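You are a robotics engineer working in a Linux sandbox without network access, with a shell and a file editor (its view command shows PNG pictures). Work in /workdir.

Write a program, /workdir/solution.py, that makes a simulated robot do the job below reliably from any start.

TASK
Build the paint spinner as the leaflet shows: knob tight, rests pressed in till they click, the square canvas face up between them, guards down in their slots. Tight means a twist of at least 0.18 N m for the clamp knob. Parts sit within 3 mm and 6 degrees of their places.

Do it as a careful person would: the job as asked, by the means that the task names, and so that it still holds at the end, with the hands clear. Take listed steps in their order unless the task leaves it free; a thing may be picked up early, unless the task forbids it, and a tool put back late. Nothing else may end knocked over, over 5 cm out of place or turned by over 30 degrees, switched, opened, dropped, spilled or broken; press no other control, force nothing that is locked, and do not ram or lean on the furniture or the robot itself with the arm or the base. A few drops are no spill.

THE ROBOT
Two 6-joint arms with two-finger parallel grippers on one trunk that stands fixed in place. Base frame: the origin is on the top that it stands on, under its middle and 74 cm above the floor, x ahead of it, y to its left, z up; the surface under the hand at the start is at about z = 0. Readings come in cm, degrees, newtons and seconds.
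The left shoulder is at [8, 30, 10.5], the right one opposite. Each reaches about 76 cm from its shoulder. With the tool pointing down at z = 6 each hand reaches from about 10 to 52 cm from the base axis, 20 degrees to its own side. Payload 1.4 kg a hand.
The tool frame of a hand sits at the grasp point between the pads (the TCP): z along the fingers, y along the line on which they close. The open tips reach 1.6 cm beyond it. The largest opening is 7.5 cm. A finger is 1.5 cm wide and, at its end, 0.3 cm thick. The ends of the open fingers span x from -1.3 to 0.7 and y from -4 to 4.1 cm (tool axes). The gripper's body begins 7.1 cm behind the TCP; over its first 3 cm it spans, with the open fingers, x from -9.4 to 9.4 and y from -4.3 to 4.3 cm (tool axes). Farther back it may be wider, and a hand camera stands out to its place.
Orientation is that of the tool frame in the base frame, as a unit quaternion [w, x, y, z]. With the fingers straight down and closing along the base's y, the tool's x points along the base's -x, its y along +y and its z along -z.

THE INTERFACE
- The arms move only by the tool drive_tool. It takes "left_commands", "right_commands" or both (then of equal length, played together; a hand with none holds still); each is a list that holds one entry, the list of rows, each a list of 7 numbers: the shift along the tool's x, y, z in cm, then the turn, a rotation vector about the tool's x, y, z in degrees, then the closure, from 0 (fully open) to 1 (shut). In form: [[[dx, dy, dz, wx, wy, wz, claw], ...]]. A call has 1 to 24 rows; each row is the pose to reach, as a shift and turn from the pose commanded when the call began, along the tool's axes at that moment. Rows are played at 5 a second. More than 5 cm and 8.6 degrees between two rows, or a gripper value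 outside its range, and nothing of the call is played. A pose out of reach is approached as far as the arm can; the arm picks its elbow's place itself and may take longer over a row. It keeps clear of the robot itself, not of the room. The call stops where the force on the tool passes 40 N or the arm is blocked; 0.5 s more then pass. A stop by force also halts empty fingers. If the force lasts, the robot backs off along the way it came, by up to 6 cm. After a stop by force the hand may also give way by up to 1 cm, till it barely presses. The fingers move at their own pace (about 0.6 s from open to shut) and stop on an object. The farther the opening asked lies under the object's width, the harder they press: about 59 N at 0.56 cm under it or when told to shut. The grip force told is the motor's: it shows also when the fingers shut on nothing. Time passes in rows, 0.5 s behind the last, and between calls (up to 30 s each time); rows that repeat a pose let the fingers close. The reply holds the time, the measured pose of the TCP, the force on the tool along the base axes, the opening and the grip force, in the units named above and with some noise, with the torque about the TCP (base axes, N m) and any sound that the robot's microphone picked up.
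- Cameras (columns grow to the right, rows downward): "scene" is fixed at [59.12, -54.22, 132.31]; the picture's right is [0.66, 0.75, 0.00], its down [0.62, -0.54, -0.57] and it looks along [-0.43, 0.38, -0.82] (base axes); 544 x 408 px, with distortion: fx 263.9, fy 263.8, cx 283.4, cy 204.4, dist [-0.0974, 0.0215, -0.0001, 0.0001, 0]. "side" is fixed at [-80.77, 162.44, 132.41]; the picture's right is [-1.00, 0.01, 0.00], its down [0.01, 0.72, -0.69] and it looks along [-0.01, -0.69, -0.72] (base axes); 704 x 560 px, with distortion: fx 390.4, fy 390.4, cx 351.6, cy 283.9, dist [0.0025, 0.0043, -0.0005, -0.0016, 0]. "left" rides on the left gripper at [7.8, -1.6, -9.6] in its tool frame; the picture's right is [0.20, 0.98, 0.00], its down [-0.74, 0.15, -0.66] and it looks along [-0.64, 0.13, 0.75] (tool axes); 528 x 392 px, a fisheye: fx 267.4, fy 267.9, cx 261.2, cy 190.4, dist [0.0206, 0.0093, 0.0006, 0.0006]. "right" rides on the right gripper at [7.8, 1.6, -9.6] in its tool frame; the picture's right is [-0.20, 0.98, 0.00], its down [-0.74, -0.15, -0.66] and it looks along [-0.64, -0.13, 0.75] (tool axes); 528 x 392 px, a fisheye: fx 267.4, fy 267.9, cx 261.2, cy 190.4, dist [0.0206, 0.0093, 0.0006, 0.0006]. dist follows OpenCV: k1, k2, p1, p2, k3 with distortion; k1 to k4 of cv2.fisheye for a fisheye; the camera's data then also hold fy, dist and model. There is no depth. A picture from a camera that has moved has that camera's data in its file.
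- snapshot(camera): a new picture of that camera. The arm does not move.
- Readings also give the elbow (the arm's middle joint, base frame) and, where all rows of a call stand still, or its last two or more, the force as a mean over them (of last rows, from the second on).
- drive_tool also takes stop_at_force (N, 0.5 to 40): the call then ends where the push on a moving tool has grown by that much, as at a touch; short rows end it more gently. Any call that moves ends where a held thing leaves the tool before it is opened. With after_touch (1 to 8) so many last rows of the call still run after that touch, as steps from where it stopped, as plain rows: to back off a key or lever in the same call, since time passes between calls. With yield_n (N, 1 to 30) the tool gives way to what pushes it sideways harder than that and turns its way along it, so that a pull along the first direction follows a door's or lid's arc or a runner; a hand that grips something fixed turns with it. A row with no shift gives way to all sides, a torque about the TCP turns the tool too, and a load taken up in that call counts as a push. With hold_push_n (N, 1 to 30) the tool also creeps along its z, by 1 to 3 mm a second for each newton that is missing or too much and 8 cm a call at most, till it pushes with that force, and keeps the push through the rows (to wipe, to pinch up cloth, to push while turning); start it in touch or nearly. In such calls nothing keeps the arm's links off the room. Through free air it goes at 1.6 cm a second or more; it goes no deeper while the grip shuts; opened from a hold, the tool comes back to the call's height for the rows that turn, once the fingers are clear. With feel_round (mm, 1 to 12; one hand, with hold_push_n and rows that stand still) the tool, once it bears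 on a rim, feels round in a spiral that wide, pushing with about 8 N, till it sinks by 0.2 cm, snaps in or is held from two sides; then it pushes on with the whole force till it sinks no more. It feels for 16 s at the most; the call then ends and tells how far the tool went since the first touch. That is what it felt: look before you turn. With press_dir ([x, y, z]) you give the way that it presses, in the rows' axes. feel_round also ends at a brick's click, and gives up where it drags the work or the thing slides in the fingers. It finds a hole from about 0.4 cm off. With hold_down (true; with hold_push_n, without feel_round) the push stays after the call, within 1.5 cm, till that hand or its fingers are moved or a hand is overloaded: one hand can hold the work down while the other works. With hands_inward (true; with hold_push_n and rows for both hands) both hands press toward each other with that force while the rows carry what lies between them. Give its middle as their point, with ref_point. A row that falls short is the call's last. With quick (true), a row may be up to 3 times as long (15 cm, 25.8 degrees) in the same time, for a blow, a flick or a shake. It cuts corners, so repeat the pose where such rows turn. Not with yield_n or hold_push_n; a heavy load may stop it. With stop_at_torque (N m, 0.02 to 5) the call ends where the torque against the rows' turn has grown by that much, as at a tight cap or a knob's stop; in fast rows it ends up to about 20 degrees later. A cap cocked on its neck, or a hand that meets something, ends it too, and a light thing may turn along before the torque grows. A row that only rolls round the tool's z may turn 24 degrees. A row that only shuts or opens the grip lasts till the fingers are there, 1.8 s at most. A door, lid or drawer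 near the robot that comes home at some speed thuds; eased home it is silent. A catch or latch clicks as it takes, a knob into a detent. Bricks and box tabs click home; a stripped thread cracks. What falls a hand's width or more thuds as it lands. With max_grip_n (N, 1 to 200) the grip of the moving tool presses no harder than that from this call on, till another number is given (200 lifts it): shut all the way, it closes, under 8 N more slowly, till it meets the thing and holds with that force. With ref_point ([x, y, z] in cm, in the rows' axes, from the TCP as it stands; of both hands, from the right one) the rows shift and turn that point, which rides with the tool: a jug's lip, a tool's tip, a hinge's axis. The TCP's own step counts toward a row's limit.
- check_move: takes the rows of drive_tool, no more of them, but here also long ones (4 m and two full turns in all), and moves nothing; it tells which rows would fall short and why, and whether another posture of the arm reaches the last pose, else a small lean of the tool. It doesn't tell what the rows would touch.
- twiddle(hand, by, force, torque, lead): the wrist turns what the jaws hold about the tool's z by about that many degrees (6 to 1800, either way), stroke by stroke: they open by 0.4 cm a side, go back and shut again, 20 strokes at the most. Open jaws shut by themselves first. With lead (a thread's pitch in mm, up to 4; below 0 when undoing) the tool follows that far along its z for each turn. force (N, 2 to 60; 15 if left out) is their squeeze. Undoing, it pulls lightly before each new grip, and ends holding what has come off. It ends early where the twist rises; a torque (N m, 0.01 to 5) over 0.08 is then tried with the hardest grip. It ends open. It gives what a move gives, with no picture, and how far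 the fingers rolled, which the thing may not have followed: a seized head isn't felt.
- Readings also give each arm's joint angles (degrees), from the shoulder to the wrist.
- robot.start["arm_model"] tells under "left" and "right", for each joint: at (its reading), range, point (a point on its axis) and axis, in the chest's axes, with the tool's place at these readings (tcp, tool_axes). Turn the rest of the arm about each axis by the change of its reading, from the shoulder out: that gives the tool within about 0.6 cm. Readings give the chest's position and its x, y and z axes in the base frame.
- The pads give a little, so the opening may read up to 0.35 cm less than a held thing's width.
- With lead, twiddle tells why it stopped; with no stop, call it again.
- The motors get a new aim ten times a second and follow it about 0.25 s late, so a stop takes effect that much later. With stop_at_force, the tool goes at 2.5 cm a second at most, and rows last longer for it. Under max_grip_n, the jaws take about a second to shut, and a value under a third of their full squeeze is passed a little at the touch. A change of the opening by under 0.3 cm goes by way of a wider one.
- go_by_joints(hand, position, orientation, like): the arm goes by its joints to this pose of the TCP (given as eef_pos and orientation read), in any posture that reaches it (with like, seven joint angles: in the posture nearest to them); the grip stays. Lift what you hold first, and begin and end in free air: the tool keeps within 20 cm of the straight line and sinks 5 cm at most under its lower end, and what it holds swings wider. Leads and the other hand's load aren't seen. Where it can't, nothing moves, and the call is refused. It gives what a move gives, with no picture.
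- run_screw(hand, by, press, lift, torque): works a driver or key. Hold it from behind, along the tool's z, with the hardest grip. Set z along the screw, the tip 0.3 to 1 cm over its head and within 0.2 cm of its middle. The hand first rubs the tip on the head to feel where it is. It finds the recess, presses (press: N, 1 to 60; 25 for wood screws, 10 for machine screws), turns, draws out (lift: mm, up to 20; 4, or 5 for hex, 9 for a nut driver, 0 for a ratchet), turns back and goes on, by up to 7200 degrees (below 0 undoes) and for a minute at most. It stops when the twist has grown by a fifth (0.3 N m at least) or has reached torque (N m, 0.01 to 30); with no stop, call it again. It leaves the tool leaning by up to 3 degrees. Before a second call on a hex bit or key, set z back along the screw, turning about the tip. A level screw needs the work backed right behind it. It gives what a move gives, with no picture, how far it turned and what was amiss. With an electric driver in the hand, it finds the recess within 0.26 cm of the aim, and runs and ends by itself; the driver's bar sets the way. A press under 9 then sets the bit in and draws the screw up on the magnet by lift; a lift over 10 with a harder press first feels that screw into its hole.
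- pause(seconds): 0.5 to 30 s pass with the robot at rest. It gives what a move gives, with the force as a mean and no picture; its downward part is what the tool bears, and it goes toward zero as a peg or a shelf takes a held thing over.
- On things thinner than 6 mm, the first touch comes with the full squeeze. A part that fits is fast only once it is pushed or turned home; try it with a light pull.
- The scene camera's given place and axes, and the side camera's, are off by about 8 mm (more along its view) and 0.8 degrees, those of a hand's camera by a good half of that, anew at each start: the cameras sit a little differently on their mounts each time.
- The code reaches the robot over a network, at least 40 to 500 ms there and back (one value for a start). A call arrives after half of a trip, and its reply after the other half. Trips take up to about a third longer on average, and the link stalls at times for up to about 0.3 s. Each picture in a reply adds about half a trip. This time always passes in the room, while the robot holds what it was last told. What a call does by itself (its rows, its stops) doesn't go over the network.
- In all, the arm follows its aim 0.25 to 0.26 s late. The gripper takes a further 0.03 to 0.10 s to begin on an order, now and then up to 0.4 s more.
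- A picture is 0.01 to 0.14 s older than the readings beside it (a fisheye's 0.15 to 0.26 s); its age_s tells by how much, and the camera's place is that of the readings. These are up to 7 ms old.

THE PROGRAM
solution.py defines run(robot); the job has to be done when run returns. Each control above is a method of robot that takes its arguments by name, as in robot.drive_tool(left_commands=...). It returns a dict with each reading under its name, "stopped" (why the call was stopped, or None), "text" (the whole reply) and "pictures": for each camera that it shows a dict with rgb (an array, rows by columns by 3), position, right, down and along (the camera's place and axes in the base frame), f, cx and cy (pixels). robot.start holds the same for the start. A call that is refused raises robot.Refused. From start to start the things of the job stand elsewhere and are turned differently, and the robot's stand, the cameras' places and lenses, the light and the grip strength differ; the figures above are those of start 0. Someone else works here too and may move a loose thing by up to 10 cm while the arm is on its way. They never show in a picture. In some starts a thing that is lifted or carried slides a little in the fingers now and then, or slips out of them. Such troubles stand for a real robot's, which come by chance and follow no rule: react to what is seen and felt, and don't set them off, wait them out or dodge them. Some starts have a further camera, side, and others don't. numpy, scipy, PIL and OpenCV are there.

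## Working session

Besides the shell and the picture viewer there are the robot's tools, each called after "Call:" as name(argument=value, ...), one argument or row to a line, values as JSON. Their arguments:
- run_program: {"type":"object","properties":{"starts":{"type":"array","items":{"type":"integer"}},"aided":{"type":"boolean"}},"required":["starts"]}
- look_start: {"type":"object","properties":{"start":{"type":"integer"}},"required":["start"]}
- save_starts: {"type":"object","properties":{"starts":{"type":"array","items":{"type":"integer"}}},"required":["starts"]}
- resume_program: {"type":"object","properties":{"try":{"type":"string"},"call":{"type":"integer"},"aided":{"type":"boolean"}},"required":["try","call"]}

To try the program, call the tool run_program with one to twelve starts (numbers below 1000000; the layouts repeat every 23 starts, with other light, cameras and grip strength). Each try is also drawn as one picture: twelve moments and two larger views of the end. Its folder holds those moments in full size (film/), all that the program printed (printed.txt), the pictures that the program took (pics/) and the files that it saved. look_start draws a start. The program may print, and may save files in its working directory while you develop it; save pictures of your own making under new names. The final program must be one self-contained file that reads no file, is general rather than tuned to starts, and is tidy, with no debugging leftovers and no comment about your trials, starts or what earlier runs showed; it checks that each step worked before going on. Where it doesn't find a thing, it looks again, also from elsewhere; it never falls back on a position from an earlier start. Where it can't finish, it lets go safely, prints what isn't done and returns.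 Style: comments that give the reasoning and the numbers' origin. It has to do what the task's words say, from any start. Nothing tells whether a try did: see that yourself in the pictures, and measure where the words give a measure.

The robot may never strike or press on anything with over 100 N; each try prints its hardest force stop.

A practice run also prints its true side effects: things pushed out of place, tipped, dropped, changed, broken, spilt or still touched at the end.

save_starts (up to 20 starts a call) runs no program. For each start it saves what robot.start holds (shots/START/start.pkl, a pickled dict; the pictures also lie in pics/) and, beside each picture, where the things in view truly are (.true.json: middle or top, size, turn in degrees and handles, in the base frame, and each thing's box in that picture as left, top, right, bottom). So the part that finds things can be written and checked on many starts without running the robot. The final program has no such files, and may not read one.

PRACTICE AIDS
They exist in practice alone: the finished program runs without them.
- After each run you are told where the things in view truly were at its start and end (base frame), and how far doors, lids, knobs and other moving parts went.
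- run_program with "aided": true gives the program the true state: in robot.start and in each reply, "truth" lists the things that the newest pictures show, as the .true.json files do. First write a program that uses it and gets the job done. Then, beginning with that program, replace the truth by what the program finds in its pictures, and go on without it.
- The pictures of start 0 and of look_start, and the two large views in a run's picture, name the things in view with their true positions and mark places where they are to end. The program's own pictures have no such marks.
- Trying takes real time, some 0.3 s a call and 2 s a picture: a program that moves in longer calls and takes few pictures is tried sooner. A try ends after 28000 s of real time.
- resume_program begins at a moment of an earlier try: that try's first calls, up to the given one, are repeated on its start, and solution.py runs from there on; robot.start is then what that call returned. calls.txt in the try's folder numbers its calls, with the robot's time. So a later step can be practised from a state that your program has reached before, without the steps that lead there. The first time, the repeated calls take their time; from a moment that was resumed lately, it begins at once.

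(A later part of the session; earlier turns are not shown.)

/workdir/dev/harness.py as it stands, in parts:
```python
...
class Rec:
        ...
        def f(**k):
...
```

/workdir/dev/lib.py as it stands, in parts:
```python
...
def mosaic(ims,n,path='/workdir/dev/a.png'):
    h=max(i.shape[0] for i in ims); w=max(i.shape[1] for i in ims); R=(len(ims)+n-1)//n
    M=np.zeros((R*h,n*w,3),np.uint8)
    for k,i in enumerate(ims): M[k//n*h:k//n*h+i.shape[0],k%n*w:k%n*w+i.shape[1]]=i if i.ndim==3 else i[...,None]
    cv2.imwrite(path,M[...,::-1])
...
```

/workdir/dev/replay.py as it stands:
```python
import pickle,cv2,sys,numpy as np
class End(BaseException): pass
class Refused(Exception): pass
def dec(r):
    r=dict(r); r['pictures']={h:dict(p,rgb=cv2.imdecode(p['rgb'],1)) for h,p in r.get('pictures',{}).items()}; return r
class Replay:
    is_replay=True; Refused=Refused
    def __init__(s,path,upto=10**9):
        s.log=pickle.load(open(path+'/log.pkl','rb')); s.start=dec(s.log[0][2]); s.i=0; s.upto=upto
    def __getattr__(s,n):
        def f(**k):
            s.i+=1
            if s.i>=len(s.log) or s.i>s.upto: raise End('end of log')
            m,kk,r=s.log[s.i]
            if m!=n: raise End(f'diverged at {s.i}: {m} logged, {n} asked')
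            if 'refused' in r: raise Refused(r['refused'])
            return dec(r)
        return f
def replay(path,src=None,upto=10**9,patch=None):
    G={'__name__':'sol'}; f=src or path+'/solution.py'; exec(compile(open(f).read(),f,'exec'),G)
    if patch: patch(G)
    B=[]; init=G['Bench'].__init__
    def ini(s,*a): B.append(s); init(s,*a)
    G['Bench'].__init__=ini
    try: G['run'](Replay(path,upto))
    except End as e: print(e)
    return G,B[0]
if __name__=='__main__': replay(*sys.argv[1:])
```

View /workdir/runs/019_start7/film.png

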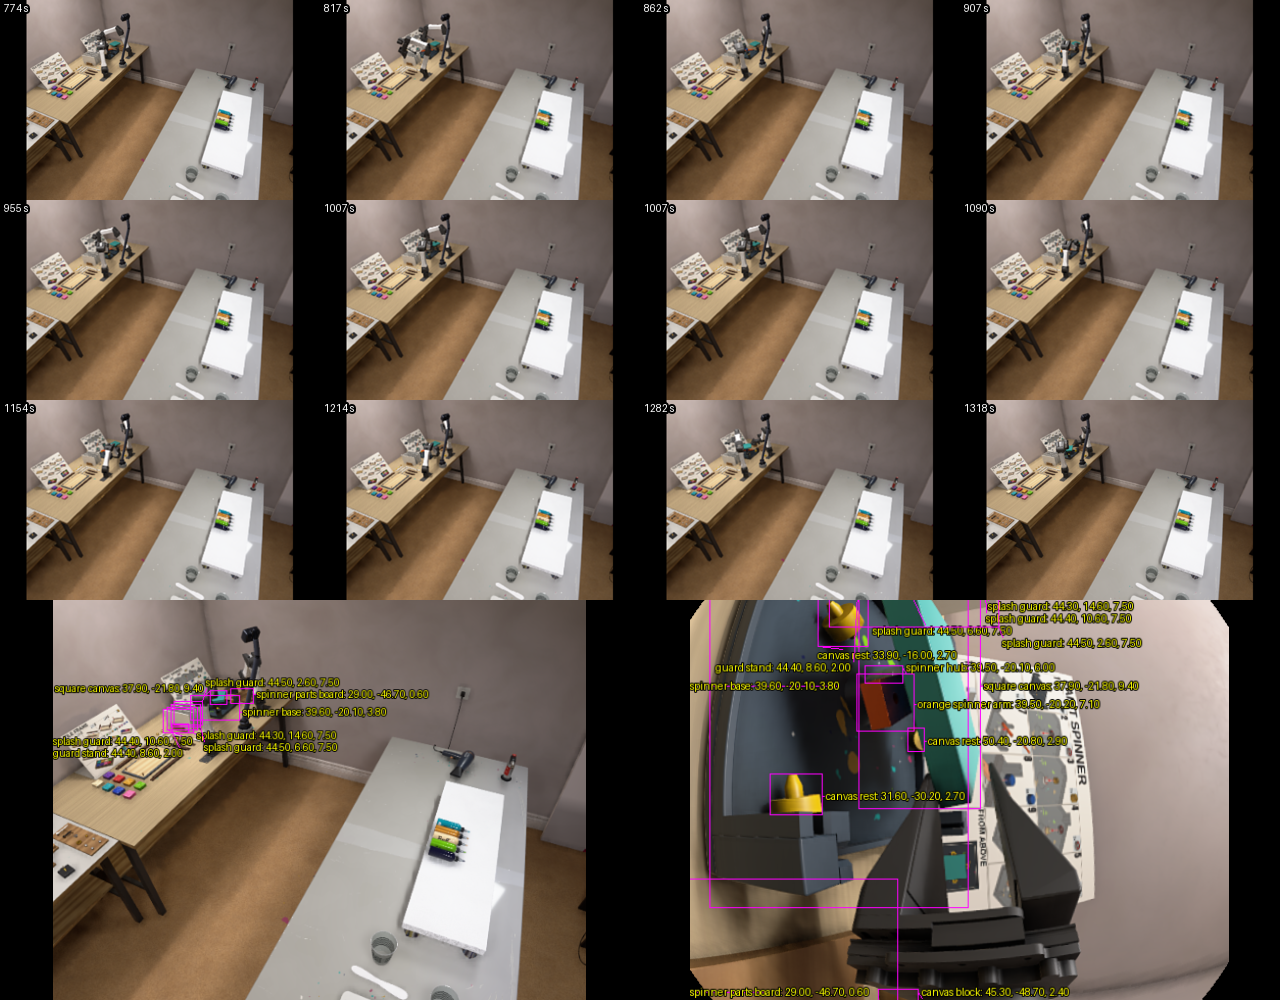

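```bash
cd /workdir
cat dev/x/e9.py; grep -v "anchor\|CHECKPOINT" runs/018_start7/notes.txt | cut -c1-200 | sed -n 1,90p
```

```text
def run(robot):
    b,top,cross,h=restore(('014_start7',325)); arm=h.arm; b.__class__=Builder
    b.tighten(h); axis=shift(b.base[:3,3])
    checkpoint('tight',b,h); arm.look(); arm.other.look()
[355 778s] more 4 F2,1,2 M0.03 w3.07  | kno -0.1,-0.1 z7.7 y102 t1 | bla -0.1,-0.2 z6.5 y-49 t1 | hub -0.1,-0.1 z2.9 y107 t1
[356 779s] more 8 F4,1,4 M0.06 w3.07  | kno -0.1,-0.1 z7.7 y98 t1 | bla -0.1,-0.2 z6.5 y-53 t1 | hub -0.1,-0.1 z2.9 y103 t1
[357 780s] more 12 F3,1,3 M0.20 w3.07  | kno -0.1,-0.1 z7.7 y95 t1 | bla -0.1,-0.2 z6.5 y-55 t1 | hub -0.1,-0.1 z2.9 y101 t1
[358 781s] more 16 F-4,-1,0 M0.27 w3.07  | kno -0.2,-0.1 z7.7 y91 t1 | bla -0.2,-0.2 z6.5 y-57 t1 | hub -0.1,-0.1 z2.9 y100 t1
[359 783s] more 20 F4,1,3 M0.26 w3.07  | kno -0.2,-0.1 z7.7 y88 t1 | bla -0.2,-0.1 z6.4 y-58 t1 | hub -0.1,-0.1 z2.9 y99 t1
[360 784s] more 24 F-2,0,1 M0.30 w3.07  | kno -0.2,-0.1 z7.7 y84 t1 | bla -0.2,-0.1 z6.4 y-59 t1 | hub -0.1,-0.1 z2.9 y98 t1
[361 785s] more 28 F3,1,3 M0.36 w3.07  | kno -0.2,-0.1 z7.7 y81 t1 | bla -0.2,-0.1 z6.4 y-60 t1 | hub -0.2,-0.1 z2.9 y97 t1
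[362 786s] more 32 F3,1,3 M0.35 w3.07  | kno -0.2,-0.1 z7.7 y78 t1 | bla -0.2,-0.1 z6.4 y-61 t1 | hub -0.2,-0.1 z2.9 y95 t1
[363 788s] more 36 F2,1,2 M0.37 w3.07  | kno -0.2,-0.1 z7.7 y75 t1 | bla -0.2,-0.2 z6.4 y-62 t1 | hub -0.2,-0.1 z2.9 y93 t1
[364 789s] more 40 F2,1,3 M0.46 w3.07  | kno -0.2,-0.1 z7.7 y71 t1 | bla -0.2,-0.1 z6.4 y-63 t1 | hub -0.2,-0.1 z2.9 y91 t1
[370 796s] refit black arm 0.39 (0.13 -0.23 6.17 t1.9 y-53.2)  | bla -0.1,-0.2 z6.5 y-53 t0
[370 796s] refit orange arm 0.7 (0.05 -0.23 6.37 t0.6 y-143.8)  | ora -0.0,-0.2 z6.5 y-144 t0
[370 796s] == rest 115 right 0.0 [ 0.1   0.   -0.99] [-0.33  0.    2.  ] 5.0 (-4.12 5.43 7.65 t0.0 y21.8)
[372 801s] sight rest 0.84 [ 0.03 -0.08  0.07]
[376 808s] sight rest 0.81 [0.02 0.02 0.08]
[377 809s] gripped 2.64 [-0.07 -0.    0.18 -0.    0.11 -0.  ]
[386 832s] held rest 0.79 [-0.05  0.   -0.02 -0.5   0.22  0.  ] (-5.36 4.39 11.07 t0.7 y21.5)  | res -5.4,4.5 z10.2 y145 t1
[386 832s] refit black arm 0.54 (0.01 -0.20 6.42 t1.4 y-52.5)  | bla -0.1,-0.2 z6.5 y-53 t0
[392 840s] held rest 0.63 [ 0.04  0.   -0.01 -0.02 -0.67 -0.  ] (-4.25 5.41 8.96 t0.5 y22.9)  | res -4.2,5.5 z8.1 y147 t0
[395 846s] slide 0.3 (-4.46 5.49 7.92 t0.5 y21.9) F0,0,2 M0.01 w2.64  | res -4.4,5.6 z7.1 y146 t1
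[396 848s] slide -0.3 (-4.53 5.60 7.45 t0.7 y21.8) F-1,0,3 M0.03 w2.64  | res -4.5,5.7 z6.6 y146 t1
[397 850s] slide -0.9 (-4.57 5.62 6.94 t0.9 y21.7) F1,1,8 M0.00 w2.64  | res -4.6,5.8 z6.1 y146 t1
[398 851s] slide -1.5 (-4.63 5.67 6.57 t1.1 y21.8) F1,1,14 M-0.01 w2.64  | res -4.6,5.8 z5.8 y146 t1
[399 853s] slide -2.1 (-4.63 5.68 6.28 t1.3 y21.8) F1,1,22 M0.04 w2.64  | res -4.6,5.9 z5.5 y146 t2
[400 855s] slide -2.7 (-4.69 5.67 5.95 t1.3 y21.7) F0,1,27 M0.02 w2.64  | res -4.5,6.0 z5.5 y146 t2
[401 858s] slide 0.1 (-4.20 5.56 7.81 t0.9 y21.7) F-2,-2,-2 M0.00 w2.64  | res -4.2,5.7 z6.9 y146 t1
[405 862s] refit rest 0.86 (-4.03 5.59 8.03 t1.9 y22.5)  | res -4.0,5.6 z7.1 y146 t3
[405 862s] refit black arm 0.52 (-0.03 -0.03 6.44 t1.1 y-54.6)  | bla -0.1,0.0 z6.5 y-55 t0
[405 862s] refit orange arm 0.87 (-0.00 -0.01 6.50 t0.7 y-145.8)  | ora -0.1,0.0 z6.5 y-146 t0
[405 862s] == rest 117 right 0.03 [ 0.1   0.   -0.99] [-0.33  0.    2.  ] 5.0 (4.08 -5.80 7.65 t0.0 y5.4)
[408 869s] sight rest 0.87 [ 0.07 -0.05  0.12]
[412 875s] sight rest 0.81 [0.03 0.02 0.09]
[413 876s] gripped 2.64 [ 0.06 -0.    0.12 -0.   -0.   -0.  ]
[419 888s] held rest 0.62 [ 0.    0.01 -0.08 -0.73  0.79  0.  ] (3.32 -6.12 11.68 t1.2 y5.1)  | res 3.2,-6.1 z10.8 y127 t1 | res -4.0,5.6 z7.1 y146 t3
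[419 888s] refit black arm 0.55 (-0.11 0.11 6.47 t0.8 y-55.0)  | bla -0.1,0.0 z6.5 y-55 t0
[422 891s] held rest 0.58 [-0.12 -0.01  0.15 -0.09 -2.47 -0.  ] (3.80 -5.67 9.13 t2.6 y5.0)  | res 3.8,-5.7 z8.1 y127 t1 | res -4.0,5.6 z7.1 y146 t3
[426 899s] slide 0.3 (4.28 -5.77 7.91 t0.9 y4.7) F4,0,2 M-0.04 w2.64  | res 4.3,-5.8 z6.9 y127 t1 | res -3.8,5.1 z7.7 y147 t8
[427 901s] slide -0.3 (4.42 -5.85 7.39 t1.2 y4.8) F5,-1,4 M-0.04 w2.64  | res 4.5,-5.9 z6.4 y127 t0 | res -3.6,4.8 z8.0 y148 t12
[428 902s] slide -0.9 (4.36 -5.97 6.98 t1.4 y4.7) F5,-1,7 M-0.04 w2.64  | res 4.4,-6.0 z6.1 y127 t0 | res -3.5,4.7 z8.2 y147 t13
[429 904s] slide -1.5 (4.28 -6.07 6.63 t1.7 y4.8) F4,-2,13 M-0.03 w2.64  | res 4.3,-6.1 z5.8 y127 t1 | res -3.3,4.6 z8.3 y146 t15
[430 906s] slide -2.1 (4.14 -6.20 6.29 t1.8 y4.8) F2,-2,20 M-0.06 w2.64  | res 4.2,-6.3 z5.5 y127 t1 | res -3.1,4.5 z8.4 y145 t16
[431 908s] slide -2.7 (3.77 -6.35 5.98 t1.8 y4.9) F1,-3,26 M-0.03 w2.64  | res 4.0,-6.4 z5.4 y127 t1 | res -2.9,4.5 z8.5 y143 t17
[432 911s] slide 0.1 (3.99 -5.79 7.97 t0.6 y5.1) F-4,-1,-1 M0.02 w2.64  | res 4.0,-5.9 z7.0 y127 t1 | res -3.8,5.5 z7.2 y145 t3
[436 914s] refit black arm 0.46 (-0.01 -0.03 6.52 t1.2 y-55.5)  | bla -0.0,-0.1 z6.5 y-56 t0
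[436 914s] refit orange arm 0.84 (-0.00 -0.06 6.48 t0.6 y-146.1)  | ora -0.0,-0.1 z6.5 y-146 t0
[436 914s] refit rest 0.86 (4.10 -5.81 7.92 t0.9 y5.0)  | res 3.9,-5.8 z7.1 y127 t0 | res -3.9,5.6 z7.1 y145 t3
[436 914s] == rest 116 right 0.08 [ 0.21  0.   -0.98] [-0.38  0.    2.03] 5.0 (5.87 3.89 7.65 t0.0 y18.9)
[438 920s] sight rest 0.87 [ 0.09 -0.11  0.09]
[440 923s] sight rest 0.89 [-0.03  0.01  0.05]
[441 925s] gripped 2.64 [-0.02  0.   -0.02 -0.    0.1  -0.  ]
[448 944s] held rest 0.62 [ 0.14 -0.02 -0.06 -0.99  0.26 -0.  ] (5.22 2.97 11.49 t1.1 y18.6)  | res 3.9,-5.8 z7.1 y127 t0 | res -3.9,5.6 z7.1 y145 t2 | res 5.0,2.9 z10.8 y143 t1
[448 944s] refit orange arm 0.9 (0.04 -0.12 6.39 t0.7 y-146.0)  | ora -0.0,-0.1 z6.5 y-146 t0
[453 950s] held rest 0.58 [ 0.02  0.02  0.    0.89 -1.54  0.  ] (6.00 3.92 8.88 t1.7 y18.8)  | res 3.9,-5.8 z7.1 y127 t0 | res -3.9,5.6 z7.1 y145 t2 | res 5.8,3.8 z8.2 y143 t1
[457 958s] slide 0.3 (5.99 3.80 7.93 t0.3 y18.8) F4,1,1 M0.01 w2.64  | res 4.3,-5.7 z6.8 y127 t6 | res -3.4,5.8 z7.2 y144 t7 | res 5.8,3.8 z7.1 y143 t1
[458 960s] slide -0.3 (6.16 3.88 7.43 t0.7 y18.9) F5,1,3 M0.01 w2.64  | res 4.6,-5.5 z6.7 y126 t10 | res -3.0,6.0 z7.2 y144 t11 | res 6.0,3.9 z6.7 y143 t1
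[459 962s] slide -0.9 (6.30 3.89 7.15 t1.3 y18.8) F3,1,7 M0.02 w2.64  | res 4.6,-5.4 z6.6 y126 t12 | res -2.9,6.1 z7.1 y143 t12 | res 6.1,3.9 z6.4 y143 t0
[460 963s] slide -1.5 (6.52 3.90 6.76 t2.0 y18.8) F3,0,11 M0.02 w2.64  | res 4.6,-5.4 z6.8 y125 t12 | res -2.8,6.2 z7.0 y142 t12 | res 6.3,3.9 z6.1 y143 t1
[461 965s] slide -2.1 (6.56 3.89 6.30 t2.3 y18.8) F2,0,13 M-0.03 w2.64  | res 4.7,-5.4 z6.7 y125 t14 | res -2.7,6.3 z6.9 y142 t14 | res 6.4,3.9 z5.7 y143 t2
[462 967s] slide -2.7 (6.59 3.85 6.01 t2.6 y18.8) F1,0,20 M-0.03 w2.64  | res 4.7,-5.4 z6.7 y124 t15 | res -2.5,6.4 z6.9 y141 t15 | res 6.4,3.9 z5.5 y143 t2
[463 970s] slide 0.1 (6.16 3.70 7.90 t1.1 y18.9) F-4,-2,-1 M0.00 w2.64  | res 3.8,-5.9 z7.1 y125 t1 | res -3.6,5.8 z7.1 y143 t2 | res 6.0,3.7 z7.2 y143 t1
[467 973s] refit black arm 0.12 (0.06 0.27 6.19 t0.5 y-57.5)  | bla 0.0,0.0 z6.5 y-58 t0
[467 973s] refit orange arm 0.92 (0.18 0.05 6.48 t1.2 y-148.3)  | ora 0.0,0.0 z6.5 y-149 t0
[467 973s] refit rest 0.8 (6.19 3.66 7.89 t0.8 y19.0)  | res 3.8,-5.9 z7.1 y125 t0 | res -3.6,5.8 z7.1 y143 t2 | res 5.9,3.6 z7.2 y143 t1
[474 991s] inspect rest 118 0.93 [ 21.69 -51.84   2.01] 0.02
[474 991s] == rest 118 right 0.0 [ 0.1   0.   -0.99] [-0.33  0.    2.  ] 5.0 (-6.05 -3.80 7.65 t0.0 y1.7)
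[476 997s] sight rest 0.94 [ 0.16 -0.11  0.13]
[480 1003s] sight rest 0.9 [-0.01  0.02  0.06]
[481 1004s] gripped 2.64 [-0.07 -0.   -0.01 -0.   -0.24 -0.  ]
[487 1016s] held rest 0.79 [-0.12  0.01  0.13 -0.41 -1.06  0.  ] (-7.35 -4.98 10.95 t1.0 y1.5)  | res 3.8,-5.9 z7.1 y125 t0 | res -3.6,5.8 z7.1 y143 t2 | res -7.4,-4.8 z10.0 y142 t1 | res 5.9,3.6 z7.2
[487 1016s] refit orange arm 0.88 (-0.00 -0.02 6.51 t0.8 y-148.1)  | ora 0.0,0.0 z6.5 y-149 t0
[494 1026s] held rest 0.8 [ 0.03 -0.01 -0.01 -0.36 -0.45  0.  ] (-6.07 -3.86 8.96 t1.1 y1.8)  | res 3.8,-5.9 z7.1 y125 t0 | res -3.6,5.8 z7.1 y143 t2 | res -6.1,-3.8 z8.0 y142 t0 | res 5.9,3.6 z7.2 y1
[500 1037s] slide 0.3 (-6.40 -3.94 8.04 t1.1 y2.1) F0,0,2 M-0.01 w2.64  | res 3.4,-6.2 z7.1 y125 t4 | res -3.9,5.6 z7.1 y142 t5 | res -6.4,-3.7 z7.1 y143 t2 | res 5.6,3.3 z7.7 y142 t5
[501 1056s] text: the right tool went since the first touch: [-0.27, 0.46, -0.33]
[501 1056s] felt (-6.76 -3.32 6.77 t1.2 y2.7) F-1,0,7 M0.00 w2.64  | res 2.1,-6.7 z6.9 y118 t11 | res -3.9,5.7 z6.9 y136 t12 | res -6.8,-3.1 z5.8 y143 t2 | res 5.2,2.3 z8.3 y136 t12
[502 1056s] still (-6.76 -3.32 6.79 t1.3 y2.7) F-3,-2,4 M-0.02 w2.64  | res 2.1,-6.7 z6.9 y118 t11 | res -3.9,5.7 z6.9 y136 t11 | res -6.8,-3.1 z5.8 y143 t3 | res 5.2,2.3 z8.3 y136 t12
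[503 1058s] slide -0.3 (-6.85 -3.34 6.49 t1.4 y2.7) F1,0,13 M0.01 w2.64  | res 1.8,-6.8 z6.9 y118 t13 | res -4.0,5.7 z6.9 y136 t13 | res -6.9,-3.1 z5.6 y143 t3 | res 5.0,2.2 z8.5 y135 t14
[504 1060s] slide -0.9 (-6.98 -3.29 6.15 t1.5 y2.7) F0,-1,24 M-0.01 w2.64  | res 1.6,-6.9 z6.8 y117 t15 | res -4.1,5.6 z6.8 y135 t15 | res -7.0,-3.1 z5.4 y143 t2 | res 4.8,2.2 z8.6 y135 t16
[505 1062s] slide -1.5 (-7.22 -3.29 5.76 t1.9 y2.7) F0,-1,27 M-0.02 w2.64  | res 1.5,-6.9 z6.8 y117 t15 | res -4.1,5.6 z6.8 y135 t15 | res -7.0,-3.1 z5.3 y143 t2 | res 4.8,2.1 z8.7 y134 t16
[506 1064s] slide -2.1 (-7.33 -3.24 5.50 t2.1 y2.8) F1,-1,38 M0.02 w2.64  | res 1.4,-7.0 z6.8 y116 t16 | res -4.1,5.7 z6.8 y134 t16 | res -7.1,-3.0 z5.2 y143 t2 | res 4.7,2.0 z8.7 y133 t17
[507 1065s] stopped: stopped in row 3 (right hand): the force on the tool passed its limit at 43 N (the readings are from after the stop); the commanded pose is now the me
[507 1065s] Traceback (most recent call last):
  File "solution.py", line 1899, in run
    try: _run(REC)
         ~~~~^^^^^
  File "solution.py", line 1824, in run
    b.install(b.plan_hold(b.find(REST),Seat(b,th,shift([x+.25*FEEL,0,KNOB_Z])@symmetries(REST),.9)),b.press_in)
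    ~~~~~~~~~^^^^^^^^^^^^^^^^^^^^^^^^^^^^^^^^^^^^^^^^^^^^^^^^^^^^^^^^^^^^^^^^^^^^^^^^^^^^^^^^^^^^^^^^^^^^^^^^^^
  File "solution.py", line 1733, in install
    (finish or self.lower)(hold)
    ~~~~~~~~~~~~~~~~~~~~~~^^^^^^
```

```bash
cd /workdir && cat dev/lib.py dev/fake.py dev/build.py dev/ed.py; ls runs/019_start7/pics | head -60 | tr '\n' ' '
```

```text
import glob,pickle,sys,time
exec(compile(''.join(open(f).read() for f in sorted(glob.glob('/workdir/dev/src/*.py'))),'/workdir/dev/all.py','exec'))
open('/workdir/dev/all.py','w').write(''.join(open(f).read() for f in sorted(glob.glob('/workdir/dev/src/*.py'))))
np.set_printoptions(precision=2,suppress=True,linewidth=170)
def note(*a): print(*a)
class _R: pass
def load_views(path):
    D=pickle.load(open(path+'/views.pkl','rb')); st=pickle.load(open('/workdir/shots/3/start.pkl','rb')); r=_R(); r.start=st
    arms={h:Arm(r,h,{}) for h in SIDE}; V=[]
    for d in D['views']:
        a=arms[d['hand']]; a.errors=d['errors']; a.width=d['width']
        v=View(dict(st['pictures'][d['hand']],rgb=cv2.imdecode(d['rgb'],1)),a,d['q']); v.tag=d['tag']; V.append(v)
    for a in arms.values(): a.colour_cast=measure_colour_cast([v for v in V if v.arm is a][:8],D['base'])
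    D['V']=V; del D['views']; return D
def mosaic(ims,n,path='/workdir/dev/a.png'):
    h=max(i.shape[0] for i in ims); w=max(i.shape[1] for i in ims); R=(len(ims)+n-1)//n
    M=np.zeros((R*h,n*w,3),np.uint8)
    for k,i in enumerate(ims): M[k//n*h:k//n*h+i.shape[0],k%n*w:k%n*w+i.shape[1]]=i if i.ndim==3 else i[...,None]
    cv2.imwrite(path,M[...,::-1])
def crop(v,p,half,size,img=None):
    c=v.pixels(np.array(p,float)) if len(p)==3 else np.array(p,float); s=size/(2*half)
    M=np.array([[s,0,size/2-s*c[0]],[0,s,size/2-s*c[1]]]); return cv2.warpAffine(v.rgb if img is None else img,M,(size,size),flags=cv2.INTER_CUBIC),M
def rect(v,p,half,size):
    "upright perspective crop centred on p; half in cm"
    d=unit(p-v.eye); r=unit(np.cross(d,UP)); dn=np.cross(d,r); a=np.linspace(-half,half,size)
    P=p+a[None,:,None]*r+a[:,None,None]*dn; px=v.pixels(P).astype(np.float32)
    def to(X):
        X=np.asarray(X,float)-v.eye; X=X*(norm(p-v.eye)/(X@d))[...,None]; return np.stack([X@r,X@dn],-1)/half*(size-1)/2+(size-1)/2
    return cv2.remap(v.rgb,px[...,0],px[...,1],cv2.INTER_CUBIC),to
SURVEYS=['runs/007_start0','runs/007_start3']+sorted(glob.glob('runs/008_*'))
TN={'bearing':'ball bearing','spacer':'brass spacer','hub':'spinner hub','black arm':'black spinner arm','orange arm':'orange spinner arm','knob':'clamp knob','rest':'canvas rest','canvas':'square canvas','guard':'splash guard'}
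def true_pose(D,k,t): return D['W']@upright(t['centre'],t['yaw'])@shift(-k.middle-UP*{'hub':1.3,'rest':.15}.get(k.name,0))
def draw(k,P,v,half=None,size=200,reach=2.5):
    im,to=rect(v,place(P,k.pieces[0].mean(0)*[0,0,1]),half or k.size.max()*.55+1.2,size); tr=trace(k,P,v,reach)
    if tr:
        for p,m in zip(to(place(P,tr[0])),tr[3]): cv2.circle(im,tuple((p*8).round().astype(int)),5,(int(255*(1-m)),int(255*m),255*int(m<.5)),-1,cv2.LINE_AA,3)
    return im
def wire(im,to,S,col=(0,255,0)):
    if S.is_round: E=[(a,b) for z in (-1,1) for R in [ring(S.half[0],z*S.half[2])] for a,b in zip(R,np.roll(R,1,0))]
    else:
        C=grid([-1,1],[-1,1],[-1,1]); E=[(a*S.half,b*S.half) for a in C for b in C if (b-a).sum()==2 and np.abs(b-a).sum()==2]
    for a,b in E:
        p=to(place(S.pose,np.linspace(a,b,8))); cv2.polylines(im,[np.clip(p*8,-1e5,1e5).round().astype(np.int32)],False,col,1,cv2.LINE_AA,3)
def bench_of(D):
    r=_R(); r.start=pickle.load(open('/workdir/shots/3/start.pkl','rb')); b=Bench(r); b.base=D['base']
    for a in b.arms:
        o=[v.arm for v in D['V'] if v.arm.hand==a.hand][0]; a.errors=o.errors; a.colour_cast=o.colour_cast
    b.add_base(); return b
def against_truth(b,W,truth):
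    out=[]
    for t in b.things:
        k=t.kind; d=[(place(t.pose,k.middle+UP*{'hub':1.3,'rest':.15}.get(k.name,0))-place(W,np.array(u['centre'])),u['tilt']) for u in truth.get(TN.get(k.name,'spinner parts board'),[])]
        d=min(d,key=lambda x:norm(x[0])) if d else (np.ones(3)*9,0)
        if k is not BOARD and (5>norm(d[0])>.65 or norm(d[0])>7 or abs(d[0][2])>.3 or abs(d[1]-tilt(t.pose))>4 or not t.is_sure): out.append('%s %.2f %s tilt %d/%d'%(k.name,t.score,d[0].round(1),tilt(t.pose),d[1]))
    return '; '.join(out+['NO '+k.name for k in KINDS if sum(t.kind is k for t in b.things)<k.count])
def why(b,arm,tools,opening,ignore=()):
    import collections
    q=arm.joints_for(tools.reshape(-1,4,4)); ok=room_in_joints(q)>2; C=collections.Counter(joints=int((~ok).sum())); best=(-99,)
    for i in np.flatnonzero(ok):
        c,r=arm.balls(q[i],opening,NO_LOAD); tot=float(arm.clearance(q[i],opening,NO_LOAD,('clutter','other arm',*ignore)))
        g={n:(s.distance(c)-r) for n,s in b.solids.items() if not n.startswith(('clutter',*ignore))}; n=min(g,key=lambda n:g[n].min())
        key='ok' if tot>.05 else 'wrist' if tot==-99 else 'own' if tot<g[n].min()-1e-6 else n[:8]+':%.1f'%r[g[n].argmin()]
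        C[key]+=1
        if tot>best[0]: best=(round(tot,2),key,n,int(i),q[i].round())
    return C.most_common(7),best
def closeups(kinds=None,pat='*'):
    r=_R(); r.start=pickle.load(open('/workdir/shots/3/start.pkl','rb'))
    for f in sorted(glob.glob('/workdir/dev/data/%s.pkl'%pat)):
        for c in pickle.load(open(f,'rb')):
            if kinds and c['kind'] not in kinds: continue
            c['run']=f[18:-4]; c['k']=k=[k for k in KINDS if k.name==c['kind']][0]; c['V']=[]
            for d in c['views']:
                a=Arm(r,d['hand'],{}); a.errors,a.colour_cast,a.width,a.q=d['errors'],d['cast'],d['width'],d['q']
                v=View(dict(d['pic'],rgb=cv2.imdecode(d['pic']['rgb'],1)),a,d['q']); v.pose,v.doubt=d['pose'],d['doubt']; c['V'].append(v)
            c['true']=true_pose(c,k,c['t']) if c['t'] else None
            yield c
# kinematic stand-in that only checks that the code runs: python3 dev/fake.py run call
import pickle,numpy as np,time,sys; sys.path.insert(0,'/workdir/dev')
from replay import dec
G={};exec(compile(open('solution.py').read().replace('raise Lost(','str('),'solution.py','exec'),G)
L=pickle.load(open('runs/%s/log.pkl'%sys.argv[1],'rb'))
class F:
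    is_replay=True; Refused=ValueError
    def __init__(s):
        s.start=dec(L[0][2]); s.r=[r for n,k,r in L if n=='drive_tool'][-1]; s.r['stopped']=None; s.T={}
        s.pics={h:dec(r)['pictures'][h] for n,k,r in L[-2:] for h in r['pictures']}; s.start['pictures']=s.pics; s.start.update({k:v for k,v in s.r.items() if k!='pictures'})
        s.M={}
        for h in G['SIDE']:
            a=G['Arm'](s,h,{}); s.T[h]=G['chain'](h,a.q)[-1]; s.M[h]=a.read_mount
    def drive_tool(s,**k):
        for h in G['SIDE']:
            if h+'_commands' in k:
                r=np.array(k[h+'_commands'][0][-1]); s.T[h]=s.T[h]@G['twist'](r[:6]); q=G['joints_of'](h,s.T[h]); g=-G['SIDE'][h]
                s.r.update({h+'_joint angles':[g*q[0],q[1],0,q[2],q[3],90+g*q[4],g*q[5]],h+'_eef_pos':s.T[h][:3,3],h+'_grip_width':7.5*(1-r[6])}); s.r['time']+=len(k[h+'_commands'][0])/5+.7
        return dict(s.r)
    def snapshot(s,camera):
        C=s.T[camera]@s.M[camera]; return {'pictures':{camera:dict(s.pics[camera],rgb=s.pics[camera]['rgb']*0,position=C[:3,3],right=C[:3,0],down=C[:3,1],along=C[:3,2])}}
def _f(s,k): return s.loose(k)[0]
G['Bench'].find=_f
G['run'](F())
import glob,sys
src=''.join(open(f).read() for f in sorted(glob.glob('/workdir/dev/src/*.py')))
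for f in sys.argv[1:]: src+='\n'+open(f).read()
src+=open('/workdir/dev/harness.py').read()
compile(src,'solution.py','exec'); open('/workdir/solution.py','w').write(src)
import glob
def edit(n,*pairs):
    p=glob.glob('/workdir/dev/src/%s*.py'%n)[0] if isinstance(n,int) else n; s=open(p).read()
    for a,b in zip(pairs[::2],pairs[1::2]):
        if isinstance(a,tuple):
            assert s.count(a[0])==1,(s.count(a[0]),a[0]); i=s.index(a[0]); j=s.index(a[1],i+1) if a[1] else len(s); s=s[:i]+b+s[j:]
        else:
            assert s.count(a)==1,(s.count(a),a); s=s.replace(a,b)
    open(p,'w').write(s)
412_left.json 412_left.png 413_right.json 413_right.png 415_right.json 415_right.png 419_right.json 419_right.png 429_right.json 429_right.png 430_left.json 430_left.png 434_right.json 434_right.png 435_left.json 435_left.png 440_right.json 440_right.png 441_left.json 441_left.png 445_right.json 445_right.png 446_left.json 446_left.png 449_right.json 449_right.png 450_left.json 450_left.png 452_right.json 452_right.png 455_right.json 455_right.png 461_right.json 461_right.png 462_left.json 462_left.png 465_right.json 465_right.png 466_left.json 466_left.png 471_right.json 471_right.png 472_left.json 472_left.png 476_right.json 476_right.png 477_left.json 477_left.png 480_right.json 480_right.png 481_left.json 481_left.png 483_right.json 483_right.png 488_right.json 488_right.png 495_right.json 495_right.png 496_left.json 496_left.png 
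```

```bash
cd /workdir && cat dev/replay.py dev/rp.py dev/collect.py; cat > /tmp/a.py <<'E'
exec(open('/workdir/dev/lib.py').read())
L=pickle.load(open('runs/019_start7/log.pkl','rb'))
ims=[]
for i,(n,k,r) in enumerate(L):
    if n=='snapshot' and 354+i in (384,385,390,391,414,415):
        print(354+i,k); ims.append(cv2.imdecode(r['pictures'][k['camera']]['rgb'],1))
mosaic(ims,2)
E
python3 /tmp/a.py
```

```text
import pickle,cv2,sys,numpy as np
class End(BaseException): pass
class Refused(Exception): pass
def dec(r):
    r=dict(r); r['pictures']={h:dict(p,rgb=cv2.imdecode(p['rgb'],1)) for h,p in r.get('pictures',{}).items()}; return r
class Replay:
    is_replay=True; Refused=Refused
    def __init__(s,path,upto=10**9):
        s.log=pickle.load(open(path+'/log.pkl','rb')); s.start=dec(s.log[0][2]); s.i=0; s.upto=upto
    def __getattr__(s,n):
        def f(**k):
            s.i+=1
            if s.i>=len(s.log) or s.i>s.upto: raise End('end of log')
            m,kk,r=s.log[s.i]
            if m!=n: raise End(f'diverged at {s.i}: {m} logged, {n} asked')
            if 'refused' in r: raise Refused(r['refused'])
            return dec(r)
        return f
def replay(path,src=None,upto=10**9,patch=None):
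    G={'__name__':'sol'}; f=src or path+'/solution.py'; exec(compile(open(f).read(),f,'exec'),G)
    if patch: patch(G)
    B=[]; init=G['Bench'].__init__
    def ini(s,*a): B.append(s); init(s,*a)
    G['Bench'].__init__=ini
    try: G['run'](Replay(path,upto))
    except End as e: print(e)
    return G,B[0]
if __name__=='__main__': replay(*sys.argv[1:])
# replay with hooks: FITS = every fit_part call (call no, kind, start, views, result), VIEWS by call no
import sys; sys.path.insert(0,'/workdir/dev')
exec(open('/workdir/dev/lib.py').read())
from replay import replay,End
import io
def rp(run,upto=None,quiet=True):
    path='/workdir/runs/'+run; FITS=[]; VIEWS={}
    upto=upto or len(pickle.load(open(path+'/log.pkl','rb')))-2
    def patch(G):
        if quiet: G['_NOTES']=io.StringIO()
        fp=G['fit_part']; lk=G['Arm'].look
        def f(kind,pose,views,*a):
            r=fp(kind,pose,views,*a); FITS.append((G['REC'].n,kind,pose,views,a,r)); return r
        def l(s):
            v=lk(s); VIEWS[G['REC'].n]=v; v.truth=G['REC'].last_truth; v.n=G['REC'].n; return v
        G['fit_part']=f; G['Arm'].look=l
    G,b=replay(path,patch=patch,upto=upto)
    return G,b,FITS,VIEWS
# close-up views of a run with truth -> dev/data/<run>.pkl
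exec(open('/workdir/dev/rp.py').read())
import os; os.makedirs('/workdir/dev/data',exist_ok=True)
for run in sys.argv[1:]:
    G,b,F,V=rp(run); out=[]; seen=set()
    for n,kind,pose,views,a,r in F:
        if len(views)>2 or (n,kind.name) in seen or views[-1].n!=n: continue
        seen.add((n,kind.name)); v=views[0]
        tb=[t for x in b.robot._r.log[:n+1] for t in x[2].get('truth',[]) if t['name']=='spinner base'][-1]; W=b.base@inverse(upright([*tb['centre'][:2],0],tb['yaw']+90))
        ts=[t for v in views for t in v.truth if t['name']==TN[kind.name]]; t=min(ts,key=lambda t:norm(place(W,np.array(t['centre']))-place(pose,kind.middle))) if ts else None
        out.append(dict(n=n,kind=kind.name,start=pose,W=W,t=t,base=b.base,views=[dict(pic=dict(b.robot._r.log[v.n][2]['pictures'][v.arm.hand]),pose=v.pose,q=v.q,hand=v.arm.hand,width=v.width,doubt=v.doubt,errors=v.arm.errors,cast=v.arm.colour_cast) for v in views]))
    pickle.dump(out,open('/workdir/dev/data/%s.pkl'%run,'wb')); print(run,len(out))
384 {'camera': 'right'}
385 {'camera': 'left'}
390 {'camera': 'right'}
391 {'camera': 'left'}
414 {'camera': 'right'}
415 {'camera': 'left'}
```

View /workdir/dev/a.png

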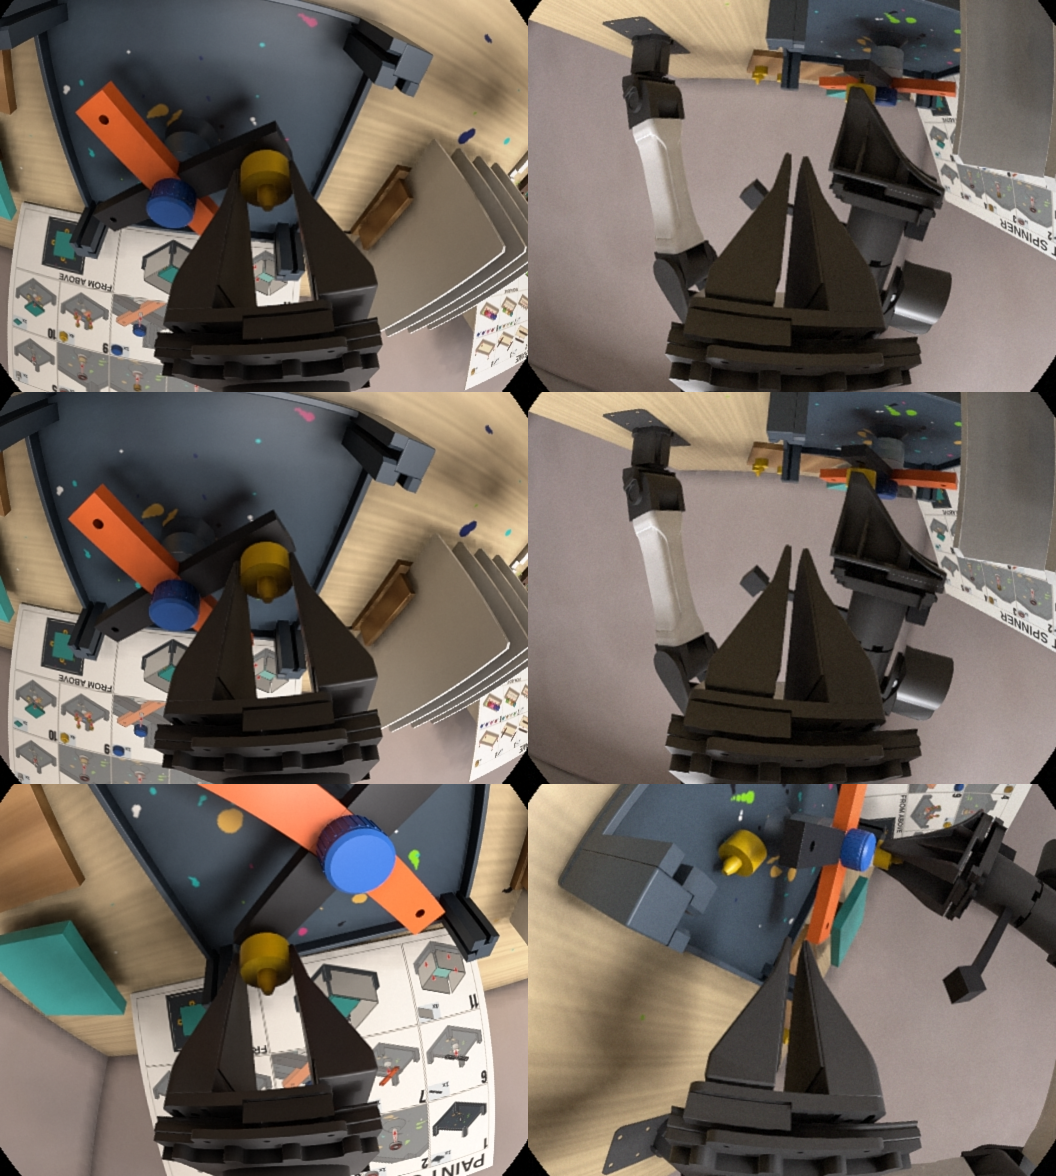

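```bash
cd /workdir && tail -1 runs/019_start7/notes.txt; tail -1 runs/018_start7/notes.txt; cat > /tmp/a.py <<'E'
exec(open('/workdir/dev/lib.py').read())
L=pickle.load(open('runs/019_start7/log.pkl','rb'))
out=[]
for i,(n,k,r) in enumerate(L):
    if n=='snapshot' and 354+i>398:
        im=cv2.imdecode(r['pictures'][k['camera']]['rgb'],1); f=im.astype(float)+8
        m=(np.log(f[...,1]/f[...,2])>.9)&(np.log(f[...,0]/f[...,1])<.45)
        lab,c=ndimage.label(m)
        for j,s in enumerate(ndimage.find_objects(lab)):
            a=(lab[s]==j+1).sum(); cy,cx=[(x.start+x.stop)//2 for x in s]
            if a>500 and not(abs(cx-265)<40 and abs(cy-165)<45) and 30<cy<360 and 30<cx<500:
                out.append((a,354+i,cv2.resize(cv2.getRectSubPix(im,(76,76),(cx,cy)),(200,200),interpolation=cv2.INTER_CUBIC)))
out.sort(key=lambda x:-x[0]); print([(o[0],o[1]) for o in out[:30]])
mosaic([o[2] for o in out[:30]],6)
E
python3 /tmp/a.py | sed 's/np.int64//g'
```

```text
[600 1318s] real 1007 cpu 153 {'drive_tool': 771, 'snapshot': 84}
[507 1065s] real 455 cpu 12 {'drive_tool': 411, 'snapshot': 33}
[((3799), 436), ((2847), 469), ((2769), 474), ((2695), 432), ((2102), 556), ((2049), 585), ((1916), 513), ((1899), 472), ((1538), 579), ((1490), 564), ((1467), 554), ((1456), 421), ((1455), 426), ((1453), 415), ((1450), 430), ((1432), 411), ((1333), 585), ((1242), 402), ((1162), 579), ((1061), 497), ((1049), 502), ((1009), 461), ((1002), 399), ((978), 456), ((948), 404), ((925), 492), ((921), 447), ((830), 507), ((815), 487), ((814), 503)]
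```

View /workdir/dev/a.png

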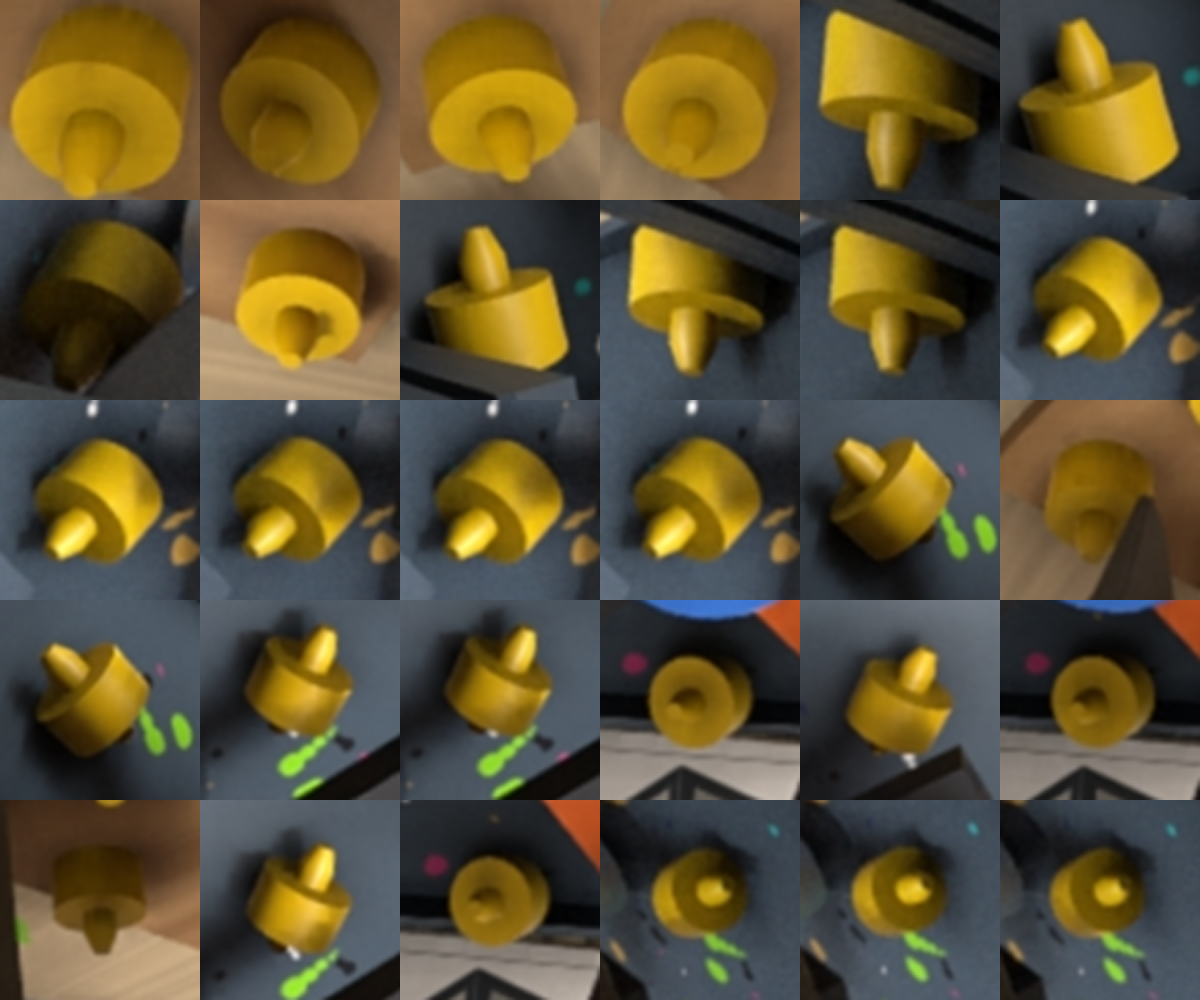

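```bash
cd /workdir
cat > /tmp/a.py <<'E'
exec(open('/workdir/dev/lib.py').read())
L=pickle.load(open('runs/019_start7/log.pkl','rb'))
ims=[]
for i,(n,k,r) in enumerate(L):
    if n=='snapshot' and 354+i in (570,585,586,600):
        print(354+i,k); ims.append(cv2.imdecode(r['pictures'][k['camera']]['rgb'],1))
mosaic(ims,2)
E
python3 /tmp/a.py
```

```text
570 {'camera': 'right'}
585 {'camera': 'right'}
586 {'camera': 'left'}
600 {'camera': 'left'}
```

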